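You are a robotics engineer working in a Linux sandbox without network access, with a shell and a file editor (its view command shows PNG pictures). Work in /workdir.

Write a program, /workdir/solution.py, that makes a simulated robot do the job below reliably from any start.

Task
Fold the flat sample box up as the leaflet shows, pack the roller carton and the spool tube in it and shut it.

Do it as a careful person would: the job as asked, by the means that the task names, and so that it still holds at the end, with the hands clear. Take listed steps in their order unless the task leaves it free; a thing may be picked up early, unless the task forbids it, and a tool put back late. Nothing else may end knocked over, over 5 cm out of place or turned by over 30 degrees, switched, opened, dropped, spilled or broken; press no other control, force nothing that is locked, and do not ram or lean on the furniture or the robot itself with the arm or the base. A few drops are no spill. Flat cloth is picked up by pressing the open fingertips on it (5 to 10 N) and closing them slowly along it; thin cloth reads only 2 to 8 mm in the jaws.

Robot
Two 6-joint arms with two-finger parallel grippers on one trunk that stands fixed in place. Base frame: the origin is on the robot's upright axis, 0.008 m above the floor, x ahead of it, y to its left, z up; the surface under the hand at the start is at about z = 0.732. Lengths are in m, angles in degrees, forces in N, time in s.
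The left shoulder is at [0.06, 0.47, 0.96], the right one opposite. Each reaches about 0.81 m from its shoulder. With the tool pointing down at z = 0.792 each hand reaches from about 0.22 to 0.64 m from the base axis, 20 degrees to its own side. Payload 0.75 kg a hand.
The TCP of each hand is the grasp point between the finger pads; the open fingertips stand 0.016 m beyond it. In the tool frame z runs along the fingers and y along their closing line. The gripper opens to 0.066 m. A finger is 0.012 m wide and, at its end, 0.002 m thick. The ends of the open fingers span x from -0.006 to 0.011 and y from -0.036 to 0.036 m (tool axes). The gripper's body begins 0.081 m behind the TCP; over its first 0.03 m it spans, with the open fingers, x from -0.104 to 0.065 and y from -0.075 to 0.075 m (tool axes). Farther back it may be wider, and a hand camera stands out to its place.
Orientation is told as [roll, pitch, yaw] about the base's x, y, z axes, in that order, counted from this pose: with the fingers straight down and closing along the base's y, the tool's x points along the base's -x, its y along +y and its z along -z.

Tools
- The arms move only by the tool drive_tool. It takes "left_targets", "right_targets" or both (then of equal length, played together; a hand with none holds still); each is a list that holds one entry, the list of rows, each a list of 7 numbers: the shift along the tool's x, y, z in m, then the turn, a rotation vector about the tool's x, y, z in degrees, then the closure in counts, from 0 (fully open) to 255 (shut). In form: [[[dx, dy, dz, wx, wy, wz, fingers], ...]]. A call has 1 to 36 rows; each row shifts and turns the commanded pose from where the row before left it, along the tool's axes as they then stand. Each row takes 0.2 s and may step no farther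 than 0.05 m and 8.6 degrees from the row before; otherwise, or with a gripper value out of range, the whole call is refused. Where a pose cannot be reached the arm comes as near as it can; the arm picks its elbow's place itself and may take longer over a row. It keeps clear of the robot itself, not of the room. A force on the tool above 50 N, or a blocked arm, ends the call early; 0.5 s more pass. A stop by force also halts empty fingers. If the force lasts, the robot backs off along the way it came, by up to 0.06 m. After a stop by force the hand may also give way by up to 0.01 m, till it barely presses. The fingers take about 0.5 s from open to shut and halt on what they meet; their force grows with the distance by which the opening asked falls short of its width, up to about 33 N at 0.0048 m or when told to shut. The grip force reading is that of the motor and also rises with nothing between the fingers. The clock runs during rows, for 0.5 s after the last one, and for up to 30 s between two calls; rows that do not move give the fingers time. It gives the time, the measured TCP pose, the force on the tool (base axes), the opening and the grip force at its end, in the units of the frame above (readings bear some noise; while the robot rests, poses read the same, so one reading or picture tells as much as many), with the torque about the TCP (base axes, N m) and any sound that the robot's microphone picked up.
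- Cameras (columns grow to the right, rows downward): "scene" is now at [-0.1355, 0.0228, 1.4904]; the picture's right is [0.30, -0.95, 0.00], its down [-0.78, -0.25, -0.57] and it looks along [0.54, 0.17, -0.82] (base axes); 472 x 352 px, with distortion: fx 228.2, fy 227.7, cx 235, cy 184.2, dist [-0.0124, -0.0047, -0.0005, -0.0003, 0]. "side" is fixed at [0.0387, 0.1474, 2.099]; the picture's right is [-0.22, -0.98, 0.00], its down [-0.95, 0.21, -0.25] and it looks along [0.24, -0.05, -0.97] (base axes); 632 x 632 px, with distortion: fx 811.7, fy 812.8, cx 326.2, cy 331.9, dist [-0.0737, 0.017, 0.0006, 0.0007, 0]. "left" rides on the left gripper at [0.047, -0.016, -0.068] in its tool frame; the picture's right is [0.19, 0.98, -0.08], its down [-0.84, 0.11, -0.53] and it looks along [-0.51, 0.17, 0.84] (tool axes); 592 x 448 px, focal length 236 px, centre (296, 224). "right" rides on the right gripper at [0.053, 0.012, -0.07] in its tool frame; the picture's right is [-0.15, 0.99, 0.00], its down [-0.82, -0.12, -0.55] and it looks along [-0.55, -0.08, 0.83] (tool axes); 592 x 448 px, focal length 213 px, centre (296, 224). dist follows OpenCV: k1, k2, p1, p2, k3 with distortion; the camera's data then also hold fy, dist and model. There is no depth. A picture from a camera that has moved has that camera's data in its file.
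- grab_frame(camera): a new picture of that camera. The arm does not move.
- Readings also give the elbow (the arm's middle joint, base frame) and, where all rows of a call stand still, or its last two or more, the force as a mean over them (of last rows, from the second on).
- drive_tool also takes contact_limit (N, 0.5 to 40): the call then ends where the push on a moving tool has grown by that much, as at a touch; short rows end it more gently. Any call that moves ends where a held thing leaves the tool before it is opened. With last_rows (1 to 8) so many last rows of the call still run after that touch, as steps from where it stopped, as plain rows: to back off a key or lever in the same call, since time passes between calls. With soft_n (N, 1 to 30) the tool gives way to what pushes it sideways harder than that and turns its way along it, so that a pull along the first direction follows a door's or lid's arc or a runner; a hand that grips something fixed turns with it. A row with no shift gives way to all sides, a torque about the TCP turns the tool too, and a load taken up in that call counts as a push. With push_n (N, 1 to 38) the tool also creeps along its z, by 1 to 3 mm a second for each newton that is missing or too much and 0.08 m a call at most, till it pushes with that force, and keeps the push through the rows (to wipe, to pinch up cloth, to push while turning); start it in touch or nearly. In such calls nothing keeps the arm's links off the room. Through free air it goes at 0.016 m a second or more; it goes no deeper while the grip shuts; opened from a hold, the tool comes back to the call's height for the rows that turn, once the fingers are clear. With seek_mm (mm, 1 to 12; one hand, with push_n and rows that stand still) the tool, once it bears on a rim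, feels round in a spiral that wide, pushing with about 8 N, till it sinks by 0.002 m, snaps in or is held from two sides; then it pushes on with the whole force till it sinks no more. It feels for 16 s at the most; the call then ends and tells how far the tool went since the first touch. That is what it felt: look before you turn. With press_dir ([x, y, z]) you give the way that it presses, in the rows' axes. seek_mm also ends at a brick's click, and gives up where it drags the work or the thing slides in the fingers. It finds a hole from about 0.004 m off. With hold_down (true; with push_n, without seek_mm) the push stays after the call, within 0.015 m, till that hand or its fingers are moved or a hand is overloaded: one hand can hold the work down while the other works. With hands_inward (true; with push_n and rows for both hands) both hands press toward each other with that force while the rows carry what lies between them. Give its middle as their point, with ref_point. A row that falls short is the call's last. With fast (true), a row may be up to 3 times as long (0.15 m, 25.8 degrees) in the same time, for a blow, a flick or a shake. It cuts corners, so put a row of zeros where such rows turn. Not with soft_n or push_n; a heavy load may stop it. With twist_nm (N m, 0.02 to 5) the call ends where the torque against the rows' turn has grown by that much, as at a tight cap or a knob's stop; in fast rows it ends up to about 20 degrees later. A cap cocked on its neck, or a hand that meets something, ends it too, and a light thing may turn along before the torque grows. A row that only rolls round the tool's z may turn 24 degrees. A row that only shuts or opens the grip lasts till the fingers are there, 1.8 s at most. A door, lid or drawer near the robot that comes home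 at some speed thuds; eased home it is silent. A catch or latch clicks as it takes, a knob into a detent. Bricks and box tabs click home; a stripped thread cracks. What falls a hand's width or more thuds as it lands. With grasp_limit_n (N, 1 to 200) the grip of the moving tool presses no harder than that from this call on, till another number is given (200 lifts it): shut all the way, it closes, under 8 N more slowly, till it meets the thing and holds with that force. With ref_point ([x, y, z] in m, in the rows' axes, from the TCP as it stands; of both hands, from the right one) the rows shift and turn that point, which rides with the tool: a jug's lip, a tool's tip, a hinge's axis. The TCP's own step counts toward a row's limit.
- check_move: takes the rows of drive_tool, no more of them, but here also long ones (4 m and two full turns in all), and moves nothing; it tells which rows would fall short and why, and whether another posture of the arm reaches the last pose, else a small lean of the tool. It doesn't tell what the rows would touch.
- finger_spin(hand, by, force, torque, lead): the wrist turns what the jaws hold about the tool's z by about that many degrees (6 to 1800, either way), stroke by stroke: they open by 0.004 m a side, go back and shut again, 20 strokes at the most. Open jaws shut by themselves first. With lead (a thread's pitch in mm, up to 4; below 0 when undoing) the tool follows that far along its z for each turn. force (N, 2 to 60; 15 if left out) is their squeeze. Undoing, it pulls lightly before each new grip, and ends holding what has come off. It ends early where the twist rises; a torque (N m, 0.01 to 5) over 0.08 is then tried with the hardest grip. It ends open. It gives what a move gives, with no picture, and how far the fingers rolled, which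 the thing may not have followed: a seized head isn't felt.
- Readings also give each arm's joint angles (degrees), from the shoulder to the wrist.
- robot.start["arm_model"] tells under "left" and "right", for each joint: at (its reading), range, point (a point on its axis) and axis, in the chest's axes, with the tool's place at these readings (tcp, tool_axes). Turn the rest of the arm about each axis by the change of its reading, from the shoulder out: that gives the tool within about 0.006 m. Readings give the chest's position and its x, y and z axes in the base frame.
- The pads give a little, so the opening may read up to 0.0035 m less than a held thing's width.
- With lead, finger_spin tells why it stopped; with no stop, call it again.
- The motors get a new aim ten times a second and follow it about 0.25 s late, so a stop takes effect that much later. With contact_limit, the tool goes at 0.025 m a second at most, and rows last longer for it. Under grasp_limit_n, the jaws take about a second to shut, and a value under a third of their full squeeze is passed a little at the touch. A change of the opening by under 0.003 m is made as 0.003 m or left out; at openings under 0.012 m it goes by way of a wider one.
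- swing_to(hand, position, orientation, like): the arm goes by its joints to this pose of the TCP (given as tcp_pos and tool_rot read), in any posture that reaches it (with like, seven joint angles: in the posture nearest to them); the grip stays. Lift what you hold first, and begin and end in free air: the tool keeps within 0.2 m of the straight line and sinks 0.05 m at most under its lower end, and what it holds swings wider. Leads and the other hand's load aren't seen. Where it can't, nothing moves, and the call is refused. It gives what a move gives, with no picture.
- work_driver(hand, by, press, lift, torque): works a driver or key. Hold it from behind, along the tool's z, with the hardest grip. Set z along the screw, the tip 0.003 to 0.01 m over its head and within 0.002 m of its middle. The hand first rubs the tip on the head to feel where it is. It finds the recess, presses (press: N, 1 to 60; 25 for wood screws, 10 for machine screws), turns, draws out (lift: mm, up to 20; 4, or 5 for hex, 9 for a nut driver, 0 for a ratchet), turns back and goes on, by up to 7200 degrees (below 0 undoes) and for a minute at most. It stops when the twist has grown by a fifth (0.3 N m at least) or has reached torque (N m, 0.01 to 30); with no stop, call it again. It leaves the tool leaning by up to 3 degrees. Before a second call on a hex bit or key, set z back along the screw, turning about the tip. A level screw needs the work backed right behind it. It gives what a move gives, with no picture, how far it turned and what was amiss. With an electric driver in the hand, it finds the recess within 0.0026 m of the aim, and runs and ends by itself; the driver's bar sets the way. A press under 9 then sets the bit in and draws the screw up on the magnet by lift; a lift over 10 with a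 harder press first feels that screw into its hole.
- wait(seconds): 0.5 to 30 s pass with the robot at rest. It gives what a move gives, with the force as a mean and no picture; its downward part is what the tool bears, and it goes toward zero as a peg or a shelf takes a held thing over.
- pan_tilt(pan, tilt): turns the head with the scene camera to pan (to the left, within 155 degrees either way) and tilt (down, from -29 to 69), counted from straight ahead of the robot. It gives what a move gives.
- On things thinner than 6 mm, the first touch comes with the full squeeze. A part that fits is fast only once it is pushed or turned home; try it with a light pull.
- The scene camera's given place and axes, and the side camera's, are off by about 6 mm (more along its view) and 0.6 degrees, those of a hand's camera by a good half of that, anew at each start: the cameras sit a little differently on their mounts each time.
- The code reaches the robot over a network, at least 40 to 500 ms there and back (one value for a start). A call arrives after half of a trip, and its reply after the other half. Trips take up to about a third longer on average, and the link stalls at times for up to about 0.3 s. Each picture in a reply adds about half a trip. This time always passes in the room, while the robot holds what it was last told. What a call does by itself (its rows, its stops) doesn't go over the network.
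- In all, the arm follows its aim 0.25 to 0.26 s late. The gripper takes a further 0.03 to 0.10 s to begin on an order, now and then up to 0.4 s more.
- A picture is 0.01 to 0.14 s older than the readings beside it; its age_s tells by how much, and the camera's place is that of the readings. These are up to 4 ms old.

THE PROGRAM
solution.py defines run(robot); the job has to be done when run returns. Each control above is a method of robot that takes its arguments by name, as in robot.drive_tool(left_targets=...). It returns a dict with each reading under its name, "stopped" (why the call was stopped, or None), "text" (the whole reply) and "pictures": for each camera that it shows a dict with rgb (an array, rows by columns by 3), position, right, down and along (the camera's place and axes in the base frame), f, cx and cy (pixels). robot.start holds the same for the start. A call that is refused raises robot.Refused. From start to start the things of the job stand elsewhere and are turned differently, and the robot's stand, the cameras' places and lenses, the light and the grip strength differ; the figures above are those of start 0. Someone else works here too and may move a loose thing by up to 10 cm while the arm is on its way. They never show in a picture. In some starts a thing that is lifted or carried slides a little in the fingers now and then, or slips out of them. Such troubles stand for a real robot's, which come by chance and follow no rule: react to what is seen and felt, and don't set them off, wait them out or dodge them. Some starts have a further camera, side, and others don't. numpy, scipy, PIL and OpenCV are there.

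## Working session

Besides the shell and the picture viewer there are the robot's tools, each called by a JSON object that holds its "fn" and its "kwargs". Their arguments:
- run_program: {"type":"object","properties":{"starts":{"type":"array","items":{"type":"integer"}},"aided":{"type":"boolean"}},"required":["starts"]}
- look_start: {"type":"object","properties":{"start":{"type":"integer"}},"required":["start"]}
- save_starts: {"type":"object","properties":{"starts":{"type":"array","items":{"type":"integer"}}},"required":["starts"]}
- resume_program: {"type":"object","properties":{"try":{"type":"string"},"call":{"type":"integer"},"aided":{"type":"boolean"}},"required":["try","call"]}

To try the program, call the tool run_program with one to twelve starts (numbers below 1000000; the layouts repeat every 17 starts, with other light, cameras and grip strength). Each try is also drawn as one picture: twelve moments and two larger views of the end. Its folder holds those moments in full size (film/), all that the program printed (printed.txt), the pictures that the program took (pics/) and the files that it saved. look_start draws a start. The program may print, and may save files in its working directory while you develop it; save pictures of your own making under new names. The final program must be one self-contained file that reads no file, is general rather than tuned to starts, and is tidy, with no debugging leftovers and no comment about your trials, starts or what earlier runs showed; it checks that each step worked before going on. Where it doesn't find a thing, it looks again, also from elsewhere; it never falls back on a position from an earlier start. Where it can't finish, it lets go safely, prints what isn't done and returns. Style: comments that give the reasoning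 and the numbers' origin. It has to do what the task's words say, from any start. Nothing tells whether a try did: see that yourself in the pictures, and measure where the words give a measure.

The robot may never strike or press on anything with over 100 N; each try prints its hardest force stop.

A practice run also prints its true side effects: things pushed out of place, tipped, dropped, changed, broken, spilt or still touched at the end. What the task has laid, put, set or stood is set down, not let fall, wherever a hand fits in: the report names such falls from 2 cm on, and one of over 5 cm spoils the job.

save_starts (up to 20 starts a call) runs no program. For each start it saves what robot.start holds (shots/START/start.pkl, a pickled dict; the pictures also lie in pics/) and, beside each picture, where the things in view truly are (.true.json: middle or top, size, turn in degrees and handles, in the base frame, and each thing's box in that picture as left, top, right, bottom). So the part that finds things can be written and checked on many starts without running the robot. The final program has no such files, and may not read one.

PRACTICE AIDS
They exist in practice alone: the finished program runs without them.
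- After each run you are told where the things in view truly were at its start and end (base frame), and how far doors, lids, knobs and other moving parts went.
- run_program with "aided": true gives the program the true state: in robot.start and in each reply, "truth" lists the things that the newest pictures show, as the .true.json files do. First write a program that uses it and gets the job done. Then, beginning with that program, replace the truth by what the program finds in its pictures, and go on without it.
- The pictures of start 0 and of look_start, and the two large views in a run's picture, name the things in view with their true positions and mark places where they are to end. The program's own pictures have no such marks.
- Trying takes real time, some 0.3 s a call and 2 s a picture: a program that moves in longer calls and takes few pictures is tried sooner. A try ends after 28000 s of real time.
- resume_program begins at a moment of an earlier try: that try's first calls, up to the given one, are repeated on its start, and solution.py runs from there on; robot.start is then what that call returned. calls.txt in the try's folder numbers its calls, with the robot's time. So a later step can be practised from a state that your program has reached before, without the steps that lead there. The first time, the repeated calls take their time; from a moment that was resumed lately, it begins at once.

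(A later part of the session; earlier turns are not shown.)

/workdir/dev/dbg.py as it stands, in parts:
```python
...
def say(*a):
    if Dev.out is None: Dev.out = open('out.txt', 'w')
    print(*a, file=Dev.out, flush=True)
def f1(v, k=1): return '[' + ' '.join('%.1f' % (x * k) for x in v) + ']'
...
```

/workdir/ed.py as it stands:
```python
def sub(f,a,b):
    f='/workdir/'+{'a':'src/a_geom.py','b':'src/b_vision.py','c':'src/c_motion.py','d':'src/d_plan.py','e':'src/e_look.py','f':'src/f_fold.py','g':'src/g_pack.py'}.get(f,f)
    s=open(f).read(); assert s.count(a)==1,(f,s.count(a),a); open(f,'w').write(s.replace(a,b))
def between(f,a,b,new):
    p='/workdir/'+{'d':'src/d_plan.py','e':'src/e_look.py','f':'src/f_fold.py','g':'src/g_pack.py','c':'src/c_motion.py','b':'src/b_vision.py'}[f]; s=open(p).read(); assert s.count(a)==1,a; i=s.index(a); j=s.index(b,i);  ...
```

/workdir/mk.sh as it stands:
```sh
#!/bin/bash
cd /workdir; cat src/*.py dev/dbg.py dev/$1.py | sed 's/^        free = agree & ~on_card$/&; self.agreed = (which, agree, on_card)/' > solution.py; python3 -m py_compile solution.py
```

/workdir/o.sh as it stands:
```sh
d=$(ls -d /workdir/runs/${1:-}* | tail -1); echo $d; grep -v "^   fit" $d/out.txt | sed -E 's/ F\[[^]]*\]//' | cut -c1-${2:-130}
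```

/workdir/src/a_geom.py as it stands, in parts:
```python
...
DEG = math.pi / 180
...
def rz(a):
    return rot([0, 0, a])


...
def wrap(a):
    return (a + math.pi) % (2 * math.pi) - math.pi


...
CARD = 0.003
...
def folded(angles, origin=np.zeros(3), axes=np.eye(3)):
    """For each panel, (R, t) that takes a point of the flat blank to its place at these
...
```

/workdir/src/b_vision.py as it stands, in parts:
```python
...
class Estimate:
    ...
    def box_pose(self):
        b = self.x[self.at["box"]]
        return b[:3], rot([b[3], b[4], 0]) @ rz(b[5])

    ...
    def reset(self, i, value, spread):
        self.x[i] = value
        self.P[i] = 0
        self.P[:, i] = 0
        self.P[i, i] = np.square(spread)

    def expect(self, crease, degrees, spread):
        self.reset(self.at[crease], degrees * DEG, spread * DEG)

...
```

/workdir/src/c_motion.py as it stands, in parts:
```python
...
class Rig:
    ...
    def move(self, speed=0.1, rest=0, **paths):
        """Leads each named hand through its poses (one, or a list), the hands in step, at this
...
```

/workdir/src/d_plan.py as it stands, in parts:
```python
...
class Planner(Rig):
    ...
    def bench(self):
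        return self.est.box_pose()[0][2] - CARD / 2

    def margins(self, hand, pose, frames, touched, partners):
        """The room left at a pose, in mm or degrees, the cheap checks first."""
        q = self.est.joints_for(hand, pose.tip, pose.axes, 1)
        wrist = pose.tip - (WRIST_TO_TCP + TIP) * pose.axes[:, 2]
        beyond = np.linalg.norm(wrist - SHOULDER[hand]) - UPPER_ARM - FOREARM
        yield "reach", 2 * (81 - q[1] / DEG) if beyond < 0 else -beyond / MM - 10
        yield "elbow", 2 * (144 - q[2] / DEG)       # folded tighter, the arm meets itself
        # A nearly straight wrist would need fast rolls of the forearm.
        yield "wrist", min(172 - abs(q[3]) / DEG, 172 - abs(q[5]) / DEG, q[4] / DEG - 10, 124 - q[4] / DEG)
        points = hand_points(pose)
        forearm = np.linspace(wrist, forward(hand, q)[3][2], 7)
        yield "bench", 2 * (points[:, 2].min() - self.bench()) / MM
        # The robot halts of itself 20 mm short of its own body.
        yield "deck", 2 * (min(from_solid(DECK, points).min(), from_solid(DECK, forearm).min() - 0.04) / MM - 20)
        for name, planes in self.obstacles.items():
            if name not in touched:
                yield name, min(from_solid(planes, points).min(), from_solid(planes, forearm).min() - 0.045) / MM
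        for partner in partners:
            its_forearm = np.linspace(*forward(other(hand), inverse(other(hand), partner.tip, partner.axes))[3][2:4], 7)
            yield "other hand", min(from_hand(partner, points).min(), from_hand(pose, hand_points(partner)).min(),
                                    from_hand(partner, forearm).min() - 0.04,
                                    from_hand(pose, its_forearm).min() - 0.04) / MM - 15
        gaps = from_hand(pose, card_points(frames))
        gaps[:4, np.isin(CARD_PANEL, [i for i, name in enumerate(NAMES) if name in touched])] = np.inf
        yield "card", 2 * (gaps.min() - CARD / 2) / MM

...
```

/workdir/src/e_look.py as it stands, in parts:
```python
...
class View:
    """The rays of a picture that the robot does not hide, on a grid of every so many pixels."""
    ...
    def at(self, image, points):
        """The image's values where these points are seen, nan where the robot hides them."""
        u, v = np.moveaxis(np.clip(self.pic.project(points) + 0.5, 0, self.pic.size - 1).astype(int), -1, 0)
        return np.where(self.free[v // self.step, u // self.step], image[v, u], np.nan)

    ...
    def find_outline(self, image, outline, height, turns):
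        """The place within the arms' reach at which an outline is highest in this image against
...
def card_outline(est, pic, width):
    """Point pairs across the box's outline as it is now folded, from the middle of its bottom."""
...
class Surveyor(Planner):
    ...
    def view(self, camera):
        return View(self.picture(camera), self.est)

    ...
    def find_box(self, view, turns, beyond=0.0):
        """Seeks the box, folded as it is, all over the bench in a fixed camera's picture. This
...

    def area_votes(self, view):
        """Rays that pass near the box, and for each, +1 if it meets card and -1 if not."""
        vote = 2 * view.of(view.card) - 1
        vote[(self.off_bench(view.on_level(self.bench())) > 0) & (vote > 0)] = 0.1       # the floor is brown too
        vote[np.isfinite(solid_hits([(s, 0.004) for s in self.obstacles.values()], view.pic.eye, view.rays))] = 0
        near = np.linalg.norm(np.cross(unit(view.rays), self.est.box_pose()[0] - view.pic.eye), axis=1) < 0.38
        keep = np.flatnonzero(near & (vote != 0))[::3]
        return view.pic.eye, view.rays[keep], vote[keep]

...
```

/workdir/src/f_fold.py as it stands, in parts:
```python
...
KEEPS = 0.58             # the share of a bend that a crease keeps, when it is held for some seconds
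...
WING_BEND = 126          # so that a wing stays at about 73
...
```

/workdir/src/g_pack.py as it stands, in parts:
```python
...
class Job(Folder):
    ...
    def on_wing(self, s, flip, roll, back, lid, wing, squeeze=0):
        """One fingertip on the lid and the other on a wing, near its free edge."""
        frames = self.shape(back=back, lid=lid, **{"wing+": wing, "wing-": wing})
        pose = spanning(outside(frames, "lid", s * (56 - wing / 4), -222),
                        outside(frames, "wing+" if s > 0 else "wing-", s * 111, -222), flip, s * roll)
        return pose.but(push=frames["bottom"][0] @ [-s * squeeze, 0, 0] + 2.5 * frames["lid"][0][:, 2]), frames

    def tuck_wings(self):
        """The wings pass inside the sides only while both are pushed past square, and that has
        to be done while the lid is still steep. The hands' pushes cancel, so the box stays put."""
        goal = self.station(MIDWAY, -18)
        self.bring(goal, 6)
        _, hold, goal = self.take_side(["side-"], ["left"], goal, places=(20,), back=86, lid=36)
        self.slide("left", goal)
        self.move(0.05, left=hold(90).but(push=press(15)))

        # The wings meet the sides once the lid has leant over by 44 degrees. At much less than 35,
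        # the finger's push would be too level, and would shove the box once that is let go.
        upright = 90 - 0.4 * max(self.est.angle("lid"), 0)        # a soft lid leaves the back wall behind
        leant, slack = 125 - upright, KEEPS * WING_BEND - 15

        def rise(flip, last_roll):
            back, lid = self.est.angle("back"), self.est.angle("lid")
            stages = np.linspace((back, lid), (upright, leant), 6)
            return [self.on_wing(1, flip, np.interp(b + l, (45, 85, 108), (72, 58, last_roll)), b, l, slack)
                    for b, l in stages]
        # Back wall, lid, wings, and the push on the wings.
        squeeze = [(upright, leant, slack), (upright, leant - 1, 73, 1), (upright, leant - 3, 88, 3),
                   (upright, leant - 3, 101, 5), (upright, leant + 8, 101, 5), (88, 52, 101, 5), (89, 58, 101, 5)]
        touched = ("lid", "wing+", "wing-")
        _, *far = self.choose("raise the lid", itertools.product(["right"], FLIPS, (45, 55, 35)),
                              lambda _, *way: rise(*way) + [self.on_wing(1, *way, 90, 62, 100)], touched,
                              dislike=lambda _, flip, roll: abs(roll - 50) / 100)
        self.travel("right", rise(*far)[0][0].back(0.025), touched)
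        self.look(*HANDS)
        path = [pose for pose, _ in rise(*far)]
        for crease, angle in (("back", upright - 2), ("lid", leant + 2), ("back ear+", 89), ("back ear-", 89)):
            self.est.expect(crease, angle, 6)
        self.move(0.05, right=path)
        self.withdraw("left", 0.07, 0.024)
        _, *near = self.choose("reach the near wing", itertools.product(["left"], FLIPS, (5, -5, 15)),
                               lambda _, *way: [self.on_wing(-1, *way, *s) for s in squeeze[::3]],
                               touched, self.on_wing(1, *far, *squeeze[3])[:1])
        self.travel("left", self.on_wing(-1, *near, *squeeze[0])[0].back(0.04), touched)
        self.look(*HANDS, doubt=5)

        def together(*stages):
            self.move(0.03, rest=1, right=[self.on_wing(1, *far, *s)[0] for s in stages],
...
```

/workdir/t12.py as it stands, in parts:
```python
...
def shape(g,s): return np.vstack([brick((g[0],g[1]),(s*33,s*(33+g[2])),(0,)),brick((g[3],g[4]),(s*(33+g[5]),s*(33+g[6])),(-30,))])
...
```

```bash
cd /workdir; sed -n 136,212p src/e_look.py; grep -n "card_outline\|def shape" src/*.py | cut -c1-150
```

```text
        self.items[name] = (place, height)
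        self.obstacles[name] = solid(self.corners(name))

    def find_item(self, name, view, in_passing=False):
        """Lays the item's silhouette on its colour and its white label. Gives the share of the
        item that is in view, or 0 if it does not fit anywhere. Seen in passing, it counts only
        if it is well in view and near where it was, as things on the floor have its colours too."""
        pic, height = view.pic, self.bench()
        ground = view.on_level(height + 0.01)
        on_card = np.isfinite(card_hits(self.est.frames(), pic.eye, view.rays).min(0))
        on_bench = (self.off_bench(ground) < -0.015) & np.isinf(
            solid_hits([(self.obstacles["leaflet"], 0.01)], pic.eye, view.rays))
        if (on_bench & ~on_card).sum() < 50:
            return 0
        warmth, light = view.of(pic.warmth), view.of(pic.light)
        red, yellow = -np.diff(np.log(view.of(pic.rgb) + 4)).T
        warmth, light, yellow, red = (v - np.median(v[on_bench & ~on_card]) for v in (warmth, light, yellow, red))
        card = [np.median(v[on_card]) if on_card.sum() > 50 else usual
                for v, usual in ((warmth, 0.27), (yellow, 0.36), (red, 0.24), (light, 0))]
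        # The head camera's few pixels on an item are blurred with their surroundings.
        blue_by, yellow_by, white_by = (0.13, 0.25, 0.3) if pic.camera in HANDS else (0.07, 0.11, 0.15)
        # Card in its own shade is as yellow as the carton, but it is also redder and darker.
        yellow -= card[1] + yellow_by + 2.5 * np.maximum(red - card[2] - 0.06, 0)
        shade = np.interp(light - card[3], (-1.5, 0, 0.5), (-1.5, 0, 0.2)) * on_card
        colours = {"spool tube": warmth < -blue_by, "roller carton": yellow + shade > 0}
        label = (light > white_by) & (warmth < card[0] - 0.08)
        # Near the robot, what is taken for bench may be the brown floor, which has a yellow stripe.
        kinds = [colours[name], sum(colours.values()) > 0, label, (warmth > 0.15) & ~on_card & (ground[:, 0] > SHADOW)]
        votes = np.array([np.select(kinds, [1, -0.7, white, 0.6], -0.7) for white in (-0.1, 1)]).T
        votes[~on_bench & (warmth > 0.1)] = 0
        # A carton that has fallen may stand on edge or lean on a wall, which shows only from near by.
        rolls = (0, 90, 50, -50) if name == "roller carton" and pic.camera in HANDS else (0,)
        seeds, fits = ground[colours[name] & on_bench, :2], [(0, 0, None, 0)]
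        while len(seeds) > 3 and len(fits) < 3 * len(rolls) + 1:
            seed = max(seeds[::1 + len(seeds) // 100], key=lambda s: (np.linalg.norm(seeds - s, axis=1) < 0.04).sum())
            near = np.linalg.norm(ground[:, :2] - seed, axis=1) < 0.15
            fits += [self.fit_item(name, roll, view, view.rays[near], votes[near], seed) for roll in rolls]
            seeds = seeds[np.linalg.norm(seeds - seed, axis=1) > 0.08]
        _, shown, place, roll = max(fits, key=lambda fit: fit[0] * (0.85 if fit[3] else 1))
        if shown and (not in_passing or shown > 0.7 and np.linalg.norm((place - self.items[name][0])[:2]) < 0.13):
            self.roll[name] = roll
            self.put_item(name, place)
        return shown

    def fit_item(self, name, roll, view, rays, votes, seed):
        """Each ray has two votes: for passing through the item, and for meeting its label there.
        Gives the fit's score, the share in view, the place and the roll."""
        pic, height, corners, size = view.pic, self.bench(), item_corners(name, roll), ITEMS[name]
        planes = solid(item_corners(name) - size[2] / 2 * EZ)

        def covered(place):
            R = rz(place[2]) @ rx(roll * DEG)
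            eye, own = (pic.eye - [*place[:2], height + corners[:, 2].mean()]) @ R, rays @ R
            hit = np.flatnonzero(np.isfinite(solid_hits([(planes, 0)], eye, own)))
            face = eye + own[hit] * (math.copysign(size[2] / 2, eye[2]) - eye[2]) / own[hit, 2:]
            return votes[hit, 1 * (abs(face[:, :2]) < size[:2] * [0.43, 0.4]).all(1)]
        starts = [[*placed(np.array([along, 0, 0]), (*seed, turn), 0)[:2], turn]
                  for turn in np.arange(0, 180, 15) * DEG for along in (-0.04, 0, 0.04)]
        starts = sorted(starts + list(self.items.get(name, ())[:1]), key=lambda place: -covered(place).sum())
        place, score = max((climb(lambda p: covered(p).sum(), s, rz(s[2]).T * [[0.012], [0.012], [12 * DEG]], 5)
                            for s in starts[:4]), key=lambda found: found[1])
        whole = cv2.contourArea(
            cv2.convexHull(np.float32(pic.project(placed(corners, place, height))))) / view.step ** 2
        score, shown = score / whole, len(covered(place)) / whole
        return ((score, shown, place, roll) if shown > 0.36 and score > 0.4 * shown + 0.1 * (1 - shown)
                else (0, 0, None, 0))

    def find_box(self, view, turns, beyond=0.0):
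        """Seeks the box, folded as it is, all over the bench in a fixed camera's picture. This
        is rough, so it counts only if it finds the box beyond that distance from where it was."""
        place, contrast = view.find_outline(view.pic.warmth / 0.15, functools.partial(card_outline, self.est, view.pic),
                                            self.est.box_pose()[0][2], turns)
        found = contrast > 0.42 and np.linalg.norm(wrap(place - self.place()) * [1, 1, 0.12]) > beyond
        if found:
            self.est.reset(self.est.at["place"], place, [0.012, 0.012, 3 * DEG])
        return found

src/e_look.py:91:def card_outline(est, pic, width):
src/e_look.py:206:        place, contrast = view.find_outline(view.pic.warmth / 0.15, functools.partial(card_outline, self.est, view.pic),
src/e_look.py:379:        beside = placed(card_outline(self.est, view.pic, 0.025)[1], self.place(), self.bench())
src/f_fold.py:42:    def shape(self, place=None, **degrees):
src/f_fold.py:290:        def shape(stand, share):
src/f_fold.py:364:        def shape(wall, roll, tilt):
src/f_fold.py:420:        def shape(back, lid, flap):
src/g_pack.py:308:        def shape(lid, flap):
```

```bash
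cd /workdir && cat > e1.py <<'EOF'
from ed import *
SH='''    def shape(self, place=None, **degrees):
        """The panels' frames as they are, but for these creases and, if given, the box's place."""
        angles = {**self.est.angles(), **{c: a * DEG for c, a in degrees.items()}}
        x, y, yaw = self.place() if place is None else place
        return folded(angles, np.array([x, y, self.bench() + CARD / 2]), rz(yaw))

'''
sub('f',SH,'')
sub('d','''    def margins(self,''',SH+'''    def margins(self,''')
sub('e','''def card_outline(est, pic, width):
    """Point pairs across the box's outline as it is now folded, from the middle of its bottom."""
    frames = est.frames()
''','''def card_outline(est, pic, frames, width):
    """Point pairs across the outline of the box so folded, from the middle of its bottom."""
''')
sub('e','card_outline(self.est, view.pic, 0.025)','card_outline(self.est, view.pic, self.shape(), 0.025)')
between('e','    def find_box(self','    def area_votes','''    def find_box(self, view, turns, beyond=0.0):
        """Seeks the box all over the bench in a fixed camera's picture: folded as it was, and with
        a raised lid also sprung back or tucked in. This is rough, so it counts only if it finds
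        the lid otherwise, or the box beyond that distance from where it was."""
        stands = [{}]
        if self.est.angle("back") > 25:
            stands += [dict(back=48, lid=0), dict(back=48, lid=25), dict(back=88, lid=60)]
        finds = [view.find_outline(view.pic.warmth / 0.15,
                                   functools.partial(card_outline, self.est, view.pic, self.shape(**stand)),
                                   self.est.box_pose()[0][2], turns) + (stand,) for stand in stands]
        place, contrast, stand = max(finds, key=lambda find: find[1])
        found = contrast > 0.42 and (bool(stand) or np.linalg.norm(wrap(place - self.place()) * [1, 1, 0.12]) > beyond)
        if found:
            self.est.reset(self.est.at["place"], place, [0.012, 0.012, 3 * DEG])
            for crease, angle in stand.items():
                self.est.expect(crease, angle, 10)
        return found

''')
EOF
python3 e1.py
cat >> dev/dbg.py <<'EOF'
_find_outline = View.find_outline
def dev_find_outline(self, *a):
    r = _find_outline(self, *a); say('  outline', f1(r[0] * [1000, 1000, 1 / DEG]), '%.2f' % r[1]); return r
View.find_outline = dev_find_outline
EOF
./mk.sh full
```

```text
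(no output)
```

{"fn": "resume_program", "kwargs": {"try": "078_start124", "call": 469, "aided": true}}

```text
start 124: the program ran to its end; ended at 1542 s after 88 calls; force stops 0; side effects: none; picture: runs/079_start124/film.png
truly, at the start (base frame, m): flat sample box middle [0.332, -0.153, 0.734], turned 119.0 degrees; roller carton middle [0.582, 0.022, 0.743], turned 58.0 degrees; flat sample box inside top [0.331, -0.154, 0.736], turned 119.0 degrees; spool tube middle [0.365, 0.123, 0.744], turned -128.0 degrees; leaflet middle [0.507, -0.358, 0.866], turned -133.0 degrees; flat sample box left side middle [0.385, -0.25, 0.734], turned to 0.0 degrees (shut 90.0, open 0.0); flat sample box left front ear middle [0.473, -0.202, 0.734], turned to -0.0 degrees (shut 90.0, open 0.0); flat sample box left back ear middle [0.3, -0.297, 0.734], turned to 0.0 degrees (shut 90.0, open 0.0); flat sample box front wall middle [0.418, -0.105, 0.734], turned to -0.0 degrees (shut 90.0, open 0.0); flat sample box wall top middle [0.442, -0.092, 0.734], turned to -0.0 degrees (shut 90.0, open 0.0); flat sample box inner wall middle [0.466, -0.079, 0.734], turned to 0.0 degrees (shut 90.0, open 0.0); flat sample box back wall middle [0.246, -0.2, 0.734], turned to -0.0 degrees (shut 90.0, open 0.0); flat sample box left lid wing middle [0.21, -0.334, 0.734], turned to 0.0 degrees (shut 90.0, open 0.0); flat sample box right side middle [0.279, -0.056, 0.734], turned to 0.0 degrees (shut 90.0, open 0.0); flat sample box right front ear middle [0.366, -0.008, 0.734], turned to -0.0 degrees (shut 90.0, open 0.0); flat sample box lid middle [0.164, -0.245, 0.734], turned to 0.0 degrees (shut 90.0, open 0.0)
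truly, at the end (base frame, m): flat sample box middle [0.366, 0.067, 0.734], turned 161.0 degrees; roller carton middle [0.349, 0.037, 0.746], turned -18.0 degrees; flat sample box inside top [0.365, 0.065, 0.736], turned 161.0 degrees; spool tube middle [0.37, 0.086, 0.747], turned -19.0 degrees; leaflet middle [0.517, -0.371, 0.866], turned -136.0 degrees; flat sample box right front ear middle [0.334, 0.152, 0.759], turned to 89.6 degrees (shut 90.0, open 0.0); flat sample box back wall middle [0.342, -0.004, 0.759], turned to 87.7 degrees (shut 90.0, open 0.0); flat sample box wall top middle [0.388, 0.134, 0.782], turned to 90.8 degrees (shut 90.0, open 0.0); flat sample box right back ear middle [0.287, 0.019, 0.759], turned to 89.7 degrees (shut 90.0, open 0.0); flat sample box front wall middle [0.389, 0.137, 0.759], turned to 89.4 degrees (shut 90.0, open 0.0); flat sample box left back ear middle [0.4, -0.02, 0.759], turned to 89.4 degrees (shut 90.0, open 0.0); flat sample box inner wall middle [0.387, 0.13, 0.759], turned to 88.3 degrees (shut 90.0, open 0.0); flat sample box lid flap middle [0.386, 0.126, 0.757], turned to 85.0 degrees (shut 90.0, open 0.0); flat sample box right side middle [0.284, 0.094, 0.759], turned to 89.6 degrees (shut 90.0, open 0.0); flat sample box right lid wing middle [0.286, 0.089, 0.761], turned to 87.8 degrees (shut 90.0, open 0.0); flat sample box left front ear middle [0.443, 0.116, 0.759], turned to 89.6 degrees (shut 90.0, open 0.0)
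truly, parts that move: flat sample box left side turns from 90 (shut) to 0 (open) degrees: 0 at the start, 0 to 127.1 on the way, 89.6 at the end; flat sample box left front ear turns from 90 (shut) to 0 (open) degrees: -0 at the start, -0 to 144.4 on the way, 89.6 at the end; flat sample box left back ear turns from 90 (shut) to 0 (open) degrees: 0 at the start, -0.6 to 145.4 on the way, 89.4 at the end; flat sample box front wall turns from 90 (shut) to 0 (open) degrees: -0 at the start, -0.1 to 91.2 on the way, 89.4 at the end; flat sample box wall top turns from 90 (shut) to 0 (open) degrees: -0 at the start, -0.1 to 97.8 on the way, 90.8 at the end; flat sample box inner wall turns from 90 (shut) to 0 (open) degrees: 0 at the start, 0 to 112.2 on the way, 88.3 at the end; flat sample box back wall turns from 90 (shut) to 0 (open) degrees: -0 at the start, -1.8 to 90.5 on the way, 87.7 at the end; flat sample box left lid wing turns from 90 (shut) to 0 (open) degrees: 0 at the start, -0.3 to 124.7 on the way, 87.8 at the end
DONE
```

```bash
cd /workdir; ./o.sh 079 150 | head -120
```

```text
/workdir/runs/079_start124
restored 469 12 0.0003
STEP 12 shut the lid
  plan take a side left 1 side- -1 20 -45 | card=14 0s
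470 dr t1240 L b[-85.6 21.4 69.8] e[1.0 -1.1 -1.6] w23.2 box [389 4 734] -5 t0 back=41 be+=86 be-=85 front=89 fe+=90 fe-=90 inner=88 lid=4 side+=90 si
472 dr t1243 L b[-86.2 22.4 34.3] e[0.5 0.0 -1.2] w23.2  wing-=73 
473 dr t1244 L b[-85.4 21.1 34.9] e[1.1 -1.3 -0.7] w2.0   
474 dr t1247 L b[-113.1 74.5 35.3] e[0.5 -2.2 -0.3] w2.0 box [358 40 735] -18 t0  
475 dr t1248 L b[-86.6 22.7 34.9] e[-0.1 0.3 -0.7] w2.0   
  plan raise the lid right 1 55 | card=13 0s
476 dr t1256 R b[76.5 -201.3 111.4] e[-1.3 -1.5 -0.4] w65.6   
480 dr t1264 R b[68.9 -12.3 121.5] e[-1.2 -1.4 0.7] w62.8  be+=90 be-=90 flap=51 lid=33 
481 dr t1267 L b[-88.3 68.4 85.0] e[-0.4 -2.3 -0.1] w24.0 box [360 45 734] -16 t0 back=90 
  plan reach the near wing left -1 15 |  0s
482 dr t1276 L b[-88.7 -13.9 237.4] e[-1.0 -1.2 -1.1] w63.2   
483 dr t1278 L b[-85.7 -22.1 160.1] e[-1.3 -1.9 -1.3] w63.2   
486 dr t1285 L b[-53.4 13.9 91.9] e[1.9 1.4 1.0] w57.2 R b[54.4 13.9 90.9] e[0.5 0.4 1.9] F[-0.1 -2.4 2.9] w57.2 box [376 121 734] -13 t0 back=59 be-=
487 dr t1286 L b[-67.8 18.6 80.1] e[-1.2 1.8 -1.9] w62.8 R b[60.0 18.8 76.1] e[-5.9 1.1 -4.6] F[3.3 5.6 -3.2] w61.2 box [380 132 734] -14 t0 back=73 l
488 dr t1289 L b[-90.3 -0.6 124.4] e[-1.1 0.5 -1.5] w62.8   
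  plan tuck the flap in left 1 -15 | wrist=15 other hand=12 0s
489 dr t1295 L b[4.4 37.8 145.9] e[1.1 -0.7 3.2] w66.0 box [379 125 734] -12 t0 back=62 flap=86 lid=59 
MISHAP 492 the box is not where it was @ shut>tuck_flap>look
493 dr t1313 L b[-11.9 -23.9 208.7] e[1.3 -0.1 -0.5] w65.6  back=69 flap=52 lid=48 
494 sw t1314 L b[-15.7 -21.3 215.8] e[-2.5 2.6 6.6] w65.6   
495 sw t1317 L b[-170.1 329.9 242.5] e[-156.9 353.7 13.3] w65.6   
496 dr t1320 R b[90.1 -98.5 115.9] e[-3.6 0.7 -1.1] w64.0  back=49 be+=87 lid=32 
497 sw t1321 R b[88.5 -103.0 131.9] e[-5.1 -3.9 14.9] w64.0   
498 sw t1323 R b[-78.0 -427.4 242.3] e[-171.7 -328.2 83.8] w64.0   
499 dr t1327 L b[-8.0 30.1 218.9] e[-1.2 0.3 -0.6] w65.6   
  outline [369.0 104.0 -18.9] 0.53
  outline [375.0 126.0 -16.4] 0.46
  outline [380.0 132.0 -11.4] 0.67
  outline [332.0 111.0 -34.9] 0.50
502 dr t1344 L b[-5.9 28.6 256.1] e[1.3 0.8 -1.2] w65.6   
  plan take a side left 1 side+ 1 0 10 |  0s
505 dr t1350 L b[85.4 2.1 72.8] e[-0.8 -1.3 1.1] w23.6   
507 dr t1352 L b[85.8 2.8 39.8] e[-0.6 -0.5 2.3] w23.6   
508 dr t1354 L b[86.2 2.7 39.0] e[-0.3 -0.7 1.6] w2.0   
509 dr t1358 L b[83.2 -92.3 39.3] e[1.8 1.0 1.9] w2.0 box [359 43 734] -18 t0  
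510 dr t1361 L b[84.4 9.8 86.7] e[-0.4 -1.0 0.0] w40.0   
511 dr t1365 L b[-8.7 32.7 256.1] e[-0.4 -0.1 -0.0] w64.0   
  plan take a side left 1 side- -1 20 -45 | card=14 0s
514 dr t1371 L b[-86.0 21.7 73.6] e[0.8 -0.7 2.2] w24.0   
516 dr t1373 L b[-87.3 22.5 35.8] e[-0.7 0.1 0.3] w24.0   
517 dr t1375 L b[-86.5 23.0 35.1] e[0.0 0.6 -0.5] w2.0   
518 dr t1377 L b[-86.3 21.9 35.6] e[0.8 1.6 0.0] w2.0   
519 dr t1378 L b[-86.5 22.5 35.2] e[-0.0 0.0 -0.4] w2.0   
  plan raise the lid right 1 55 |  0s
520 dr t1385 R b[78.9 -132.1 149.4] e[-1.2 0.2 2.2] w64.0   
523 dr t1389 R b[69.7 -20.7 120.1] e[-0.4 -0.8 0.3] w64.0  lid=45 
524 dr t1393 L b[-86.6 72.2 85.1] e[0.0 -1.1 0.1] w24.0  back=79 
  plan reach the near wing left -1 15 |  0s
525 dr t1402 L b[-88.6 -20.7 238.4] e[-1.5 0.2 0.9] w64.0   
526 dr t1404 L b[-84.2 -29.9 162.6] e[0.2 -0.6 2.3] w64.0   
529 dr t1411 L b[-52.9 16.6 91.1] e[2.3 4.2 0.3] w56.8 R b[51.2 12.9 87.6] e[-2.7 -0.6 -1.4] F[0.7 -3.2 0.9] w56.4 box [358 47 734] -19 t0 be+=90 be-=
530 dr t1413 L b[-67.8 20.0 81.1] e[-1.1 3.1 -0.9] w63.2 R b[60.8 18.1 79.2] e[-5.1 0.4 -1.5] F[2.5 4.3 -1.2] w64.0 box [364 49 734] -19 t0 lid=62 win
531 dr t1416 L b[-88.9 -1.4 126.9] e[0.3 -0.3 1.0] w63.2  back=90 
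  plan tuck the flap in left 1 -15 | other hand=12 0s
532 dr t1421 L b[2.6 38.5 143.4] e[-0.7 0.0 0.7] w66.0   
535 dr t1425 L b[2.4 38.6 100.9] e[-0.9 -0.9 0.4] w66.0   
536 dr t1428 R b[84.5 -23.9 105.7] e[-0.8 0.6 -1.0] w63.6   
  plan back the box right 1 50 | wrist=15 0s
537 dr t1432 R b[2.6 -105.4 49.9] e[2.6 -1.5 -0.7] w54.8   
541 dr t1436 R b[0.8 -82.6 31.1] e[0.8 -1.6 -0.2] w54.8   
542 dr t1439 L b[0.1 38.7 62.6] e[-3.2 -1.0 -0.8] w51.2 R b[-1.2 -79.2 32.9] e[-1.2 1.8 1.6] F[-0.6 -5.8 1.2] w54.8  flap=106 lid=79 
543 dr t1442 L b[-0.5 44.5 70.6] e[-3.8 -0.2 -2.4] w56.8 R b[-1.4 -79.3 32.7] e[-1.4 1.7 1.4] F[-0.3 -1.5 0.9] w54.8 box [362 53 734] -18 t0 flap=94 l
544 dr t1449 L b[-2.2 56.9 47.2] e[-5.5 1.9 -4.8] w33.2 R b[-1.4 -77.9 34.3] e[-1.4 3.1 3.0] F[-0.9 -2.1 1.5] w54.8 box [366 67 734] -19 t0 flap=85 li
545 dr t1452 R b[-2.0 -118.5 62.2] e[-2.0 0.8 -1.3] w54.8   
546 dr t1455 L b[-11.0 56.9 99.8] e[-1.4 1.9 -0.5] w33.2   
547 dr t1462 R b[-42.6 -382.4 243.7] e[-0.7 -2.7 -1.6] w63.6   
548 dr t1465 L b[-5.5 170.1 148.1] e[0.6 1.0 0.6] w63.6   
551 wa t1474   
CHECKPOINT 13 079_start124 551 t1474
552 dr t1477 L b[-1.7 201.5 194.8] e[-1.1 -0.0 -0.6] w63.6   
553 sw t1478 L b[-4.6 201.5 199.8] e[-3.9 -0.0 4.4] w63.6   
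554 sw t1480 L b[-204.3 347.5 242.3] e[-203.7 146.0 26.9] w63.6   
555 wa t1510   
556 wa t1541   
DONE 1 back=88 lid=95 flap=85 wing+=88 wing-=88 top=91 inner=88
```

```bash
cd /workdir && cat > e1.py <<'EOF'
from ed import *
between('g','        # The wings meet the sides once','        touched = ("lid", "wing+", "wing-")','''        # The wings meet the sides once the lid has leant over by 44 degrees. It is first held nearly
        # that far, which eases its creases: a harder or more level push would shove the light box.
        upright = 90 - 0.4 * max(self.est.angle("lid"), 0)        # a soft lid leaves the back wall behind
        leant, slack = 131 - upright, KEEPS * WING_BEND - 15

        def rise(flip, last_roll):
            back, lid = self.est.angle("back"), self.est.angle("lid")
            stages = np.linspace((back, lid), (upright, leant), 6)
            return [self.on_wing(1, flip, np.interp(b + l, (45, 85, 108), (72, 58, last_roll)), b, l, slack)
                    for b, l in stages]
        # Back wall, lid, wings, and the push on the wings.
        squeeze = [(upright, leant - 1, slack), (upright, leant - 4, 73, 1), (upright, leant - 9, 86, 3),
                   (upright, leant - 9, 101, 5), (upright, leant + 2, 101, 5), (88, 52, 101, 5), (89, 58, 101, 5)]
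''')
sub('g','("lid", leant + 2), ("back ear+", 89)','("lid", leant), ("back ear+", 89)')
sub('g','self.move(0.05, right=path)\n','self.move(0.05, rest=20, right=path)\n')
EOF
python3 e1.py; ./mk.sh full; cat > s1.sh <<'EOF'
cd /workdir; for d in $(ls -d runs/* | tail -${1:-1}); do echo $d; grep -v "^   fit" $d/out.txt | awk '/plan raise the lid/{p=1} /plan tuck the flap/{p=0} p||/MISHAP|DONE|FAILED/' | sed -E 's/ F\[[^]]*\]//g; s/ dr t[0-9]+//; s/ b\[[^]]*\]//g' | cut -c1-170; done
EOF
chmod +x s1.sh
```

```text
(no output)
```

{"fn": "resume_program", "kwargs": {"try": "078_start124", "call": 469, "aided": true}}

```text
start 124: the program ran to its end; ended at 1441 s after 52 calls; force stops 0; side effects: none; picture: runs/080_start124/film.png
truly, at the start (base frame, m): flat sample box middle [0.332, -0.153, 0.734], turned 119.0 degrees; roller carton middle [0.582, 0.022, 0.743], turned 58.0 degrees; flat sample box inside top [0.331, -0.154, 0.736], turned 119.0 degrees; spool tube middle [0.365, 0.123, 0.744], turned -128.0 degrees; leaflet middle [0.507, -0.358, 0.866], turned -133.0 degrees; flat sample box left side middle [0.385, -0.25, 0.734], turned to 0.0 degrees (shut 90.0, open 0.0); flat sample box left front ear middle [0.473, -0.202, 0.734], turned to -0.0 degrees (shut 90.0, open 0.0); flat sample box left back ear middle [0.3, -0.297, 0.734], turned to 0.0 degrees (shut 90.0, open 0.0); flat sample box front wall middle [0.418, -0.105, 0.734], turned to -0.0 degrees (shut 90.0, open 0.0); flat sample box wall top middle [0.442, -0.092, 0.734], turned to -0.0 degrees (shut 90.0, open 0.0); flat sample box inner wall middle [0.466, -0.079, 0.734], turned to 0.0 degrees (shut 90.0, open 0.0); flat sample box back wall middle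 [0.246, -0.2, 0.734], turned to -0.0 degrees (shut 90.0, open 0.0); flat sample box left lid wing middle [0.21, -0.334, 0.734], turned to 0.0 degrees (shut 90.0, open 0.0); flat sample box right side middle [0.279, -0.056, 0.734], turned to 0.0 degrees (shut 90.0, open 0.0); flat sample box right front ear middle [0.366, -0.008, 0.734], turned to -0.0 degrees (shut 90.0, open 0.0); flat sample box lid middle [0.164, -0.245, 0.734], turned to 0.0 degrees (shut 90.0, open 0.0)
truly, at the end (base frame, m): flat sample box middle [0.363, 0.077, 0.734], turned 161.0 degrees; roller carton middle [0.346, 0.05, 0.746], turned -19.0 degrees; flat sample box inside top [0.362, 0.075, 0.736], turned 161.0 degrees; spool tube middle [0.367, 0.097, 0.747], turned -19.0 degrees; leaflet middle [0.517, -0.371, 0.866], turned -136.0 degrees; flat sample box wall top middle [0.386, 0.144, 0.782], turned to 90.9 degrees (shut 90.0, open 0.0); flat sample box front wall middle [0.387, 0.147, 0.759], turned to 89.4 degrees (shut 90.0, open 0.0); flat sample box back wall middle [0.338, 0.006, 0.759], turned to 88.7 degrees (shut 90.0, open 0.0); flat sample box right back ear middle [0.283, 0.029, 0.759], turned to 89.5 degrees (shut 90.0, open 0.0); flat sample box inner wall middle [0.385, 0.14, 0.759], turned to 88.3 degrees (shut 90.0, open 0.0); flat sample box lid flap middle [0.383, 0.137, 0.757], turned to 86.0 degrees (shut 90.0, open 0.0); flat sample box left back ear middle [0.396, -0.01, 0.758], turned to 89.5 degrees (shut 90.0, open 0.0); flat sample box right side middle [0.281, 0.105, 0.759], turned to 89.5 degrees (shut 90.0, open 0.0); flat sample box right lid wing middle [0.283, 0.1, 0.761], turned to 87.8 degrees (shut 90.0, open 0.0)
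truly, parts that move: flat sample box left side turns from 90 (shut) to 0 (open) degrees: 0 at the start, 0 to 90.2 on the way, 90 at the end; flat sample box left front ear turns from 90 (shut) to 0 (open) degrees: -0 at the start, -0 to 89.6 on the way, 89.6 at the end; flat sample box left back ear turns from 90 (shut) to 0 (open) degrees: 0 at the start, 0 to 90 on the way, 89.5 at the end; flat sample box front wall turns from 90 (shut) to 0 (open) degrees: -0 at the start, -0 to 89.4 on the way, 89.4 at the end; flat sample box wall top turns from 90 (shut) to 0 (open) degrees: -0 at the start, -0 to 90.9 on the way, 90.9 at the end; flat sample box inner wall turns from 90 (shut) to 0 (open) degrees: 0 at the start, 0 to 88.3 on the way, 88.3 at the end; flat sample box back wall turns from 90 (shut) to 0 (open) degrees: -0 at the start, -0 to 90.5 on the way, 88.7 at the end; flat sample box left lid wing turns from 90 (shut) to 0 (open) degrees: 0 at the start, 0 to 107.3 on the way, 87.8 at the end
DONE
```

{"fn": "resume_program", "kwargs": {"try": "078_start141", "call": 463, "aided": true}}

```text
start 141: the program ran to its end; ended at 1481 s after 45 calls; force stops 0; side effects: none; picture: runs/081_start141/film.png
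truly, at the start (base frame, m): flat sample box middle [0.332, -0.153, 0.734], turned 119.0 degrees; roller carton middle [0.582, 0.022, 0.743], turned 58.0 degrees; flat sample box inside top [0.331, -0.154, 0.736], turned 119.0 degrees; spool tube middle [0.365, 0.123, 0.744], turned -128.0 degrees; flat sample box right front ear middle [0.366, -0.008, 0.734], turned to -0.0 degrees (shut 90.0, open 0.0); leaflet middle [0.507, -0.358, 0.866], turned -133.0 degrees; flat sample box left side middle [0.385, -0.25, 0.734], turned to 0.0 degrees (shut 90.0, open 0.0); flat sample box left back ear middle [0.3, -0.297, 0.734], turned to 0.0 degrees (shut 90.0, open 0.0); flat sample box right side middle [0.279, -0.056, 0.734], turned to 0.0 degrees (shut 90.0, open 0.0); flat sample box back wall middle [0.246, -0.2, 0.734], turned to -0.0 degrees (shut 90.0, open 0.0); flat sample box left front ear middle [0.473, -0.202, 0.734], turned to -0.0 degrees (shut 90.0, open 0.0); flat sample box left lid wing middle [0.21, -0.334, 0.734], turned to 0.0 degrees (shut 90.0, open 0.0); flat sample box wall top middle [0.442, -0.092, 0.734], turned to -0.0 degrees (shut 90.0, open 0.0); flat sample box inner wall middle [0.466, -0.079, 0.734], turned to 0.0 degrees (shut 90.0, open 0.0); flat sample box front wall middle [0.418, -0.105, 0.734], turned to -0.0 degrees (shut 90.0, open 0.0); flat sample box lid middle [0.164, -0.245, 0.734], turned to 0.0 degrees (shut 90.0, open 0.0)
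truly, at the end (base frame, m): flat sample box middle [0.356, 0.071, 0.734], turned 162.0 degrees; roller carton middle [0.346, 0.042, 0.746], turned -18.0 degrees; spool tube middle [0.364, 0.095, 0.747], turned -18.0 degrees; leaflet middle [0.51, -0.362, 0.866], turned -134.0 degrees; flat sample box wall top middle [0.378, 0.138, 0.782], turned to 89.7 degrees (shut 90.0, open 0.0); flat sample box front wall middle [0.379, 0.141, 0.759], turned to 89.4 degrees (shut 90.0, open 0.0); flat sample box back wall middle [0.333, -0.001, 0.759], turned to 87.5 degrees (shut 90.0, open 0.0); flat sample box inner wall middle [0.377, 0.135, 0.759], turned to 89.4 degrees (shut 90.0, open 0.0); flat sample box right back ear middle [0.278, 0.021, 0.759], turned to 89.4 degrees (shut 90.0, open 0.0); flat sample box lid flap middle [0.375, 0.13, 0.757], turned to 84.9 degrees (shut 90.0, open 0.0); flat sample box left back ear middle [0.391, -0.015, 0.759], turned to 89.4 degrees (shut 90.0, open 0.0); flat sample box right side middle [0.274, 0.097, 0.759], turned to 89.6 degrees (shut 90.0, open 0.0); flat sample box left front ear middle [0.432, 0.121, 0.759], turned to 89.6 degrees (shut 90.0, open 0.0)
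truly, parts that move: flat sample box right front ear turns from 90 (shut) to 0 (open) degrees: -0 at the start, -0 to 144.7 on the way, 89.6 at the end; flat sample box left side turns from 90 (shut) to 0 (open) degrees: 0 at the start, 0 to 129 on the way, 89.7 at the end; flat sample box left back ear turns from 90 (shut) to 0 (open) degrees: 0 at the start, -0.5 to 144.9 on the way, 89.4 at the end; flat sample box right side turns from 90 (shut) to 0 (open) degrees: 0 at the start, 0 to 123.2 on the way, 89.6 at the end; flat sample box back wall turns from 90 (shut) to 0 (open) degrees: -0 at the start, -2 to 90.6 on the way, 87.5 at the end; flat sample box left front ear turns from 90 (shut) to 0 (open) degrees: -0 at the start, -0 to 144.2 on the way, 89.6 at the end; flat sample box left lid wing turns from 90 (shut) to 0 (open) degrees: 0 at the start, -0.3 to 124.1 on the way, 87.8 at the end; flat sample box wall top turns from 90 (shut) to 0 (open) degrees: -0 at the start, -0.1 to 97.2 on the way, 89.7 at the end
DONE
```

```bash
cd /workdir; ./s1.sh 2
```

```text
runs/080_start124
  plan raise the lid right 1 55 | card=13 0s
476 R e[-1.9 -1.8 -0.5] w65.6   
479 R e[-0.8 -1.0 -0.1] w62.8  be+=90 be-=90 lid=39 
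480 R e[-0.7 -0.6 0.0] w62.8   
481 L e[0.2 -2.3 0.0] w24.0  fe+=90 
  plan reach the near wing left -1 15 |  0s
482 L e[-0.7 -1.3 -0.3] w62.4 box [358 43 734] -17 t0 back=90 
483 L e[0.2 -3.0 0.2] w65.2   
486 L e[4.2 2.0 1.4] w57.2 R e[-4.5 -0.3 0.7] w57.2 box [362 59 734] -19 t0 lid=50 wing+=107 wing-=112 
487 L e[0.6 2.4 -2.0] w64.0 R e[-6.4 1.2 -1.5] w63.2 box [360 62 734] -18 t0 lid=58 wing+=88 wing-=87 
488 L e[0.9 -0.6 -1.3] w63.6   
DONE 0 back=89 lid=94 flap=86 wing+=88 wing-=88 top=91 inner=88
runs/081_start141
  plan raise the lid right 1 55 | card=12 0s
470 R e[0.7 -1.6 0.3] w64.8 box [349 38 734] -19 t0  
473 R e[1.6 -3.5 -0.9] w65.2  be+=90 be-=90 flap=52 lid=37 
474 R e[1.9 -2.1 -2.1] w64.8   
475 L e[-0.8 0.8 3.2] w24.0  back=90 
  plan reach the near wing left -1 15 |  0s
476 L e[-2.5 1.2 1.9] w61.6   
477 L e[0.4 0.7 2.4] w64.8   
480 L e[2.6 5.2 2.3] w59.2 R e[-2.5 -1.3 -1.3] w56.4 box [350 52 734] -18 t0 lid=53 wing+=100 wing-=109 
481 L e[-1.8 6.3 0.3] w63.2 R e[-6.2 1.5 -3.0] w62.0 box [358 53 734] -17 t0 lid=61 wing+=90 wing-=87 
482 L e[-1.4 2.1 1.2] w63.2   
DONE 0 back=88 lid=95 flap=85 wing+=88 wing-=88 top=90 inner=89
```

```bash
cd /workdir; awk 'length>120' src/*.py; cp -r src src_081; ./mk.sh full
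```

```text
(no output)
```

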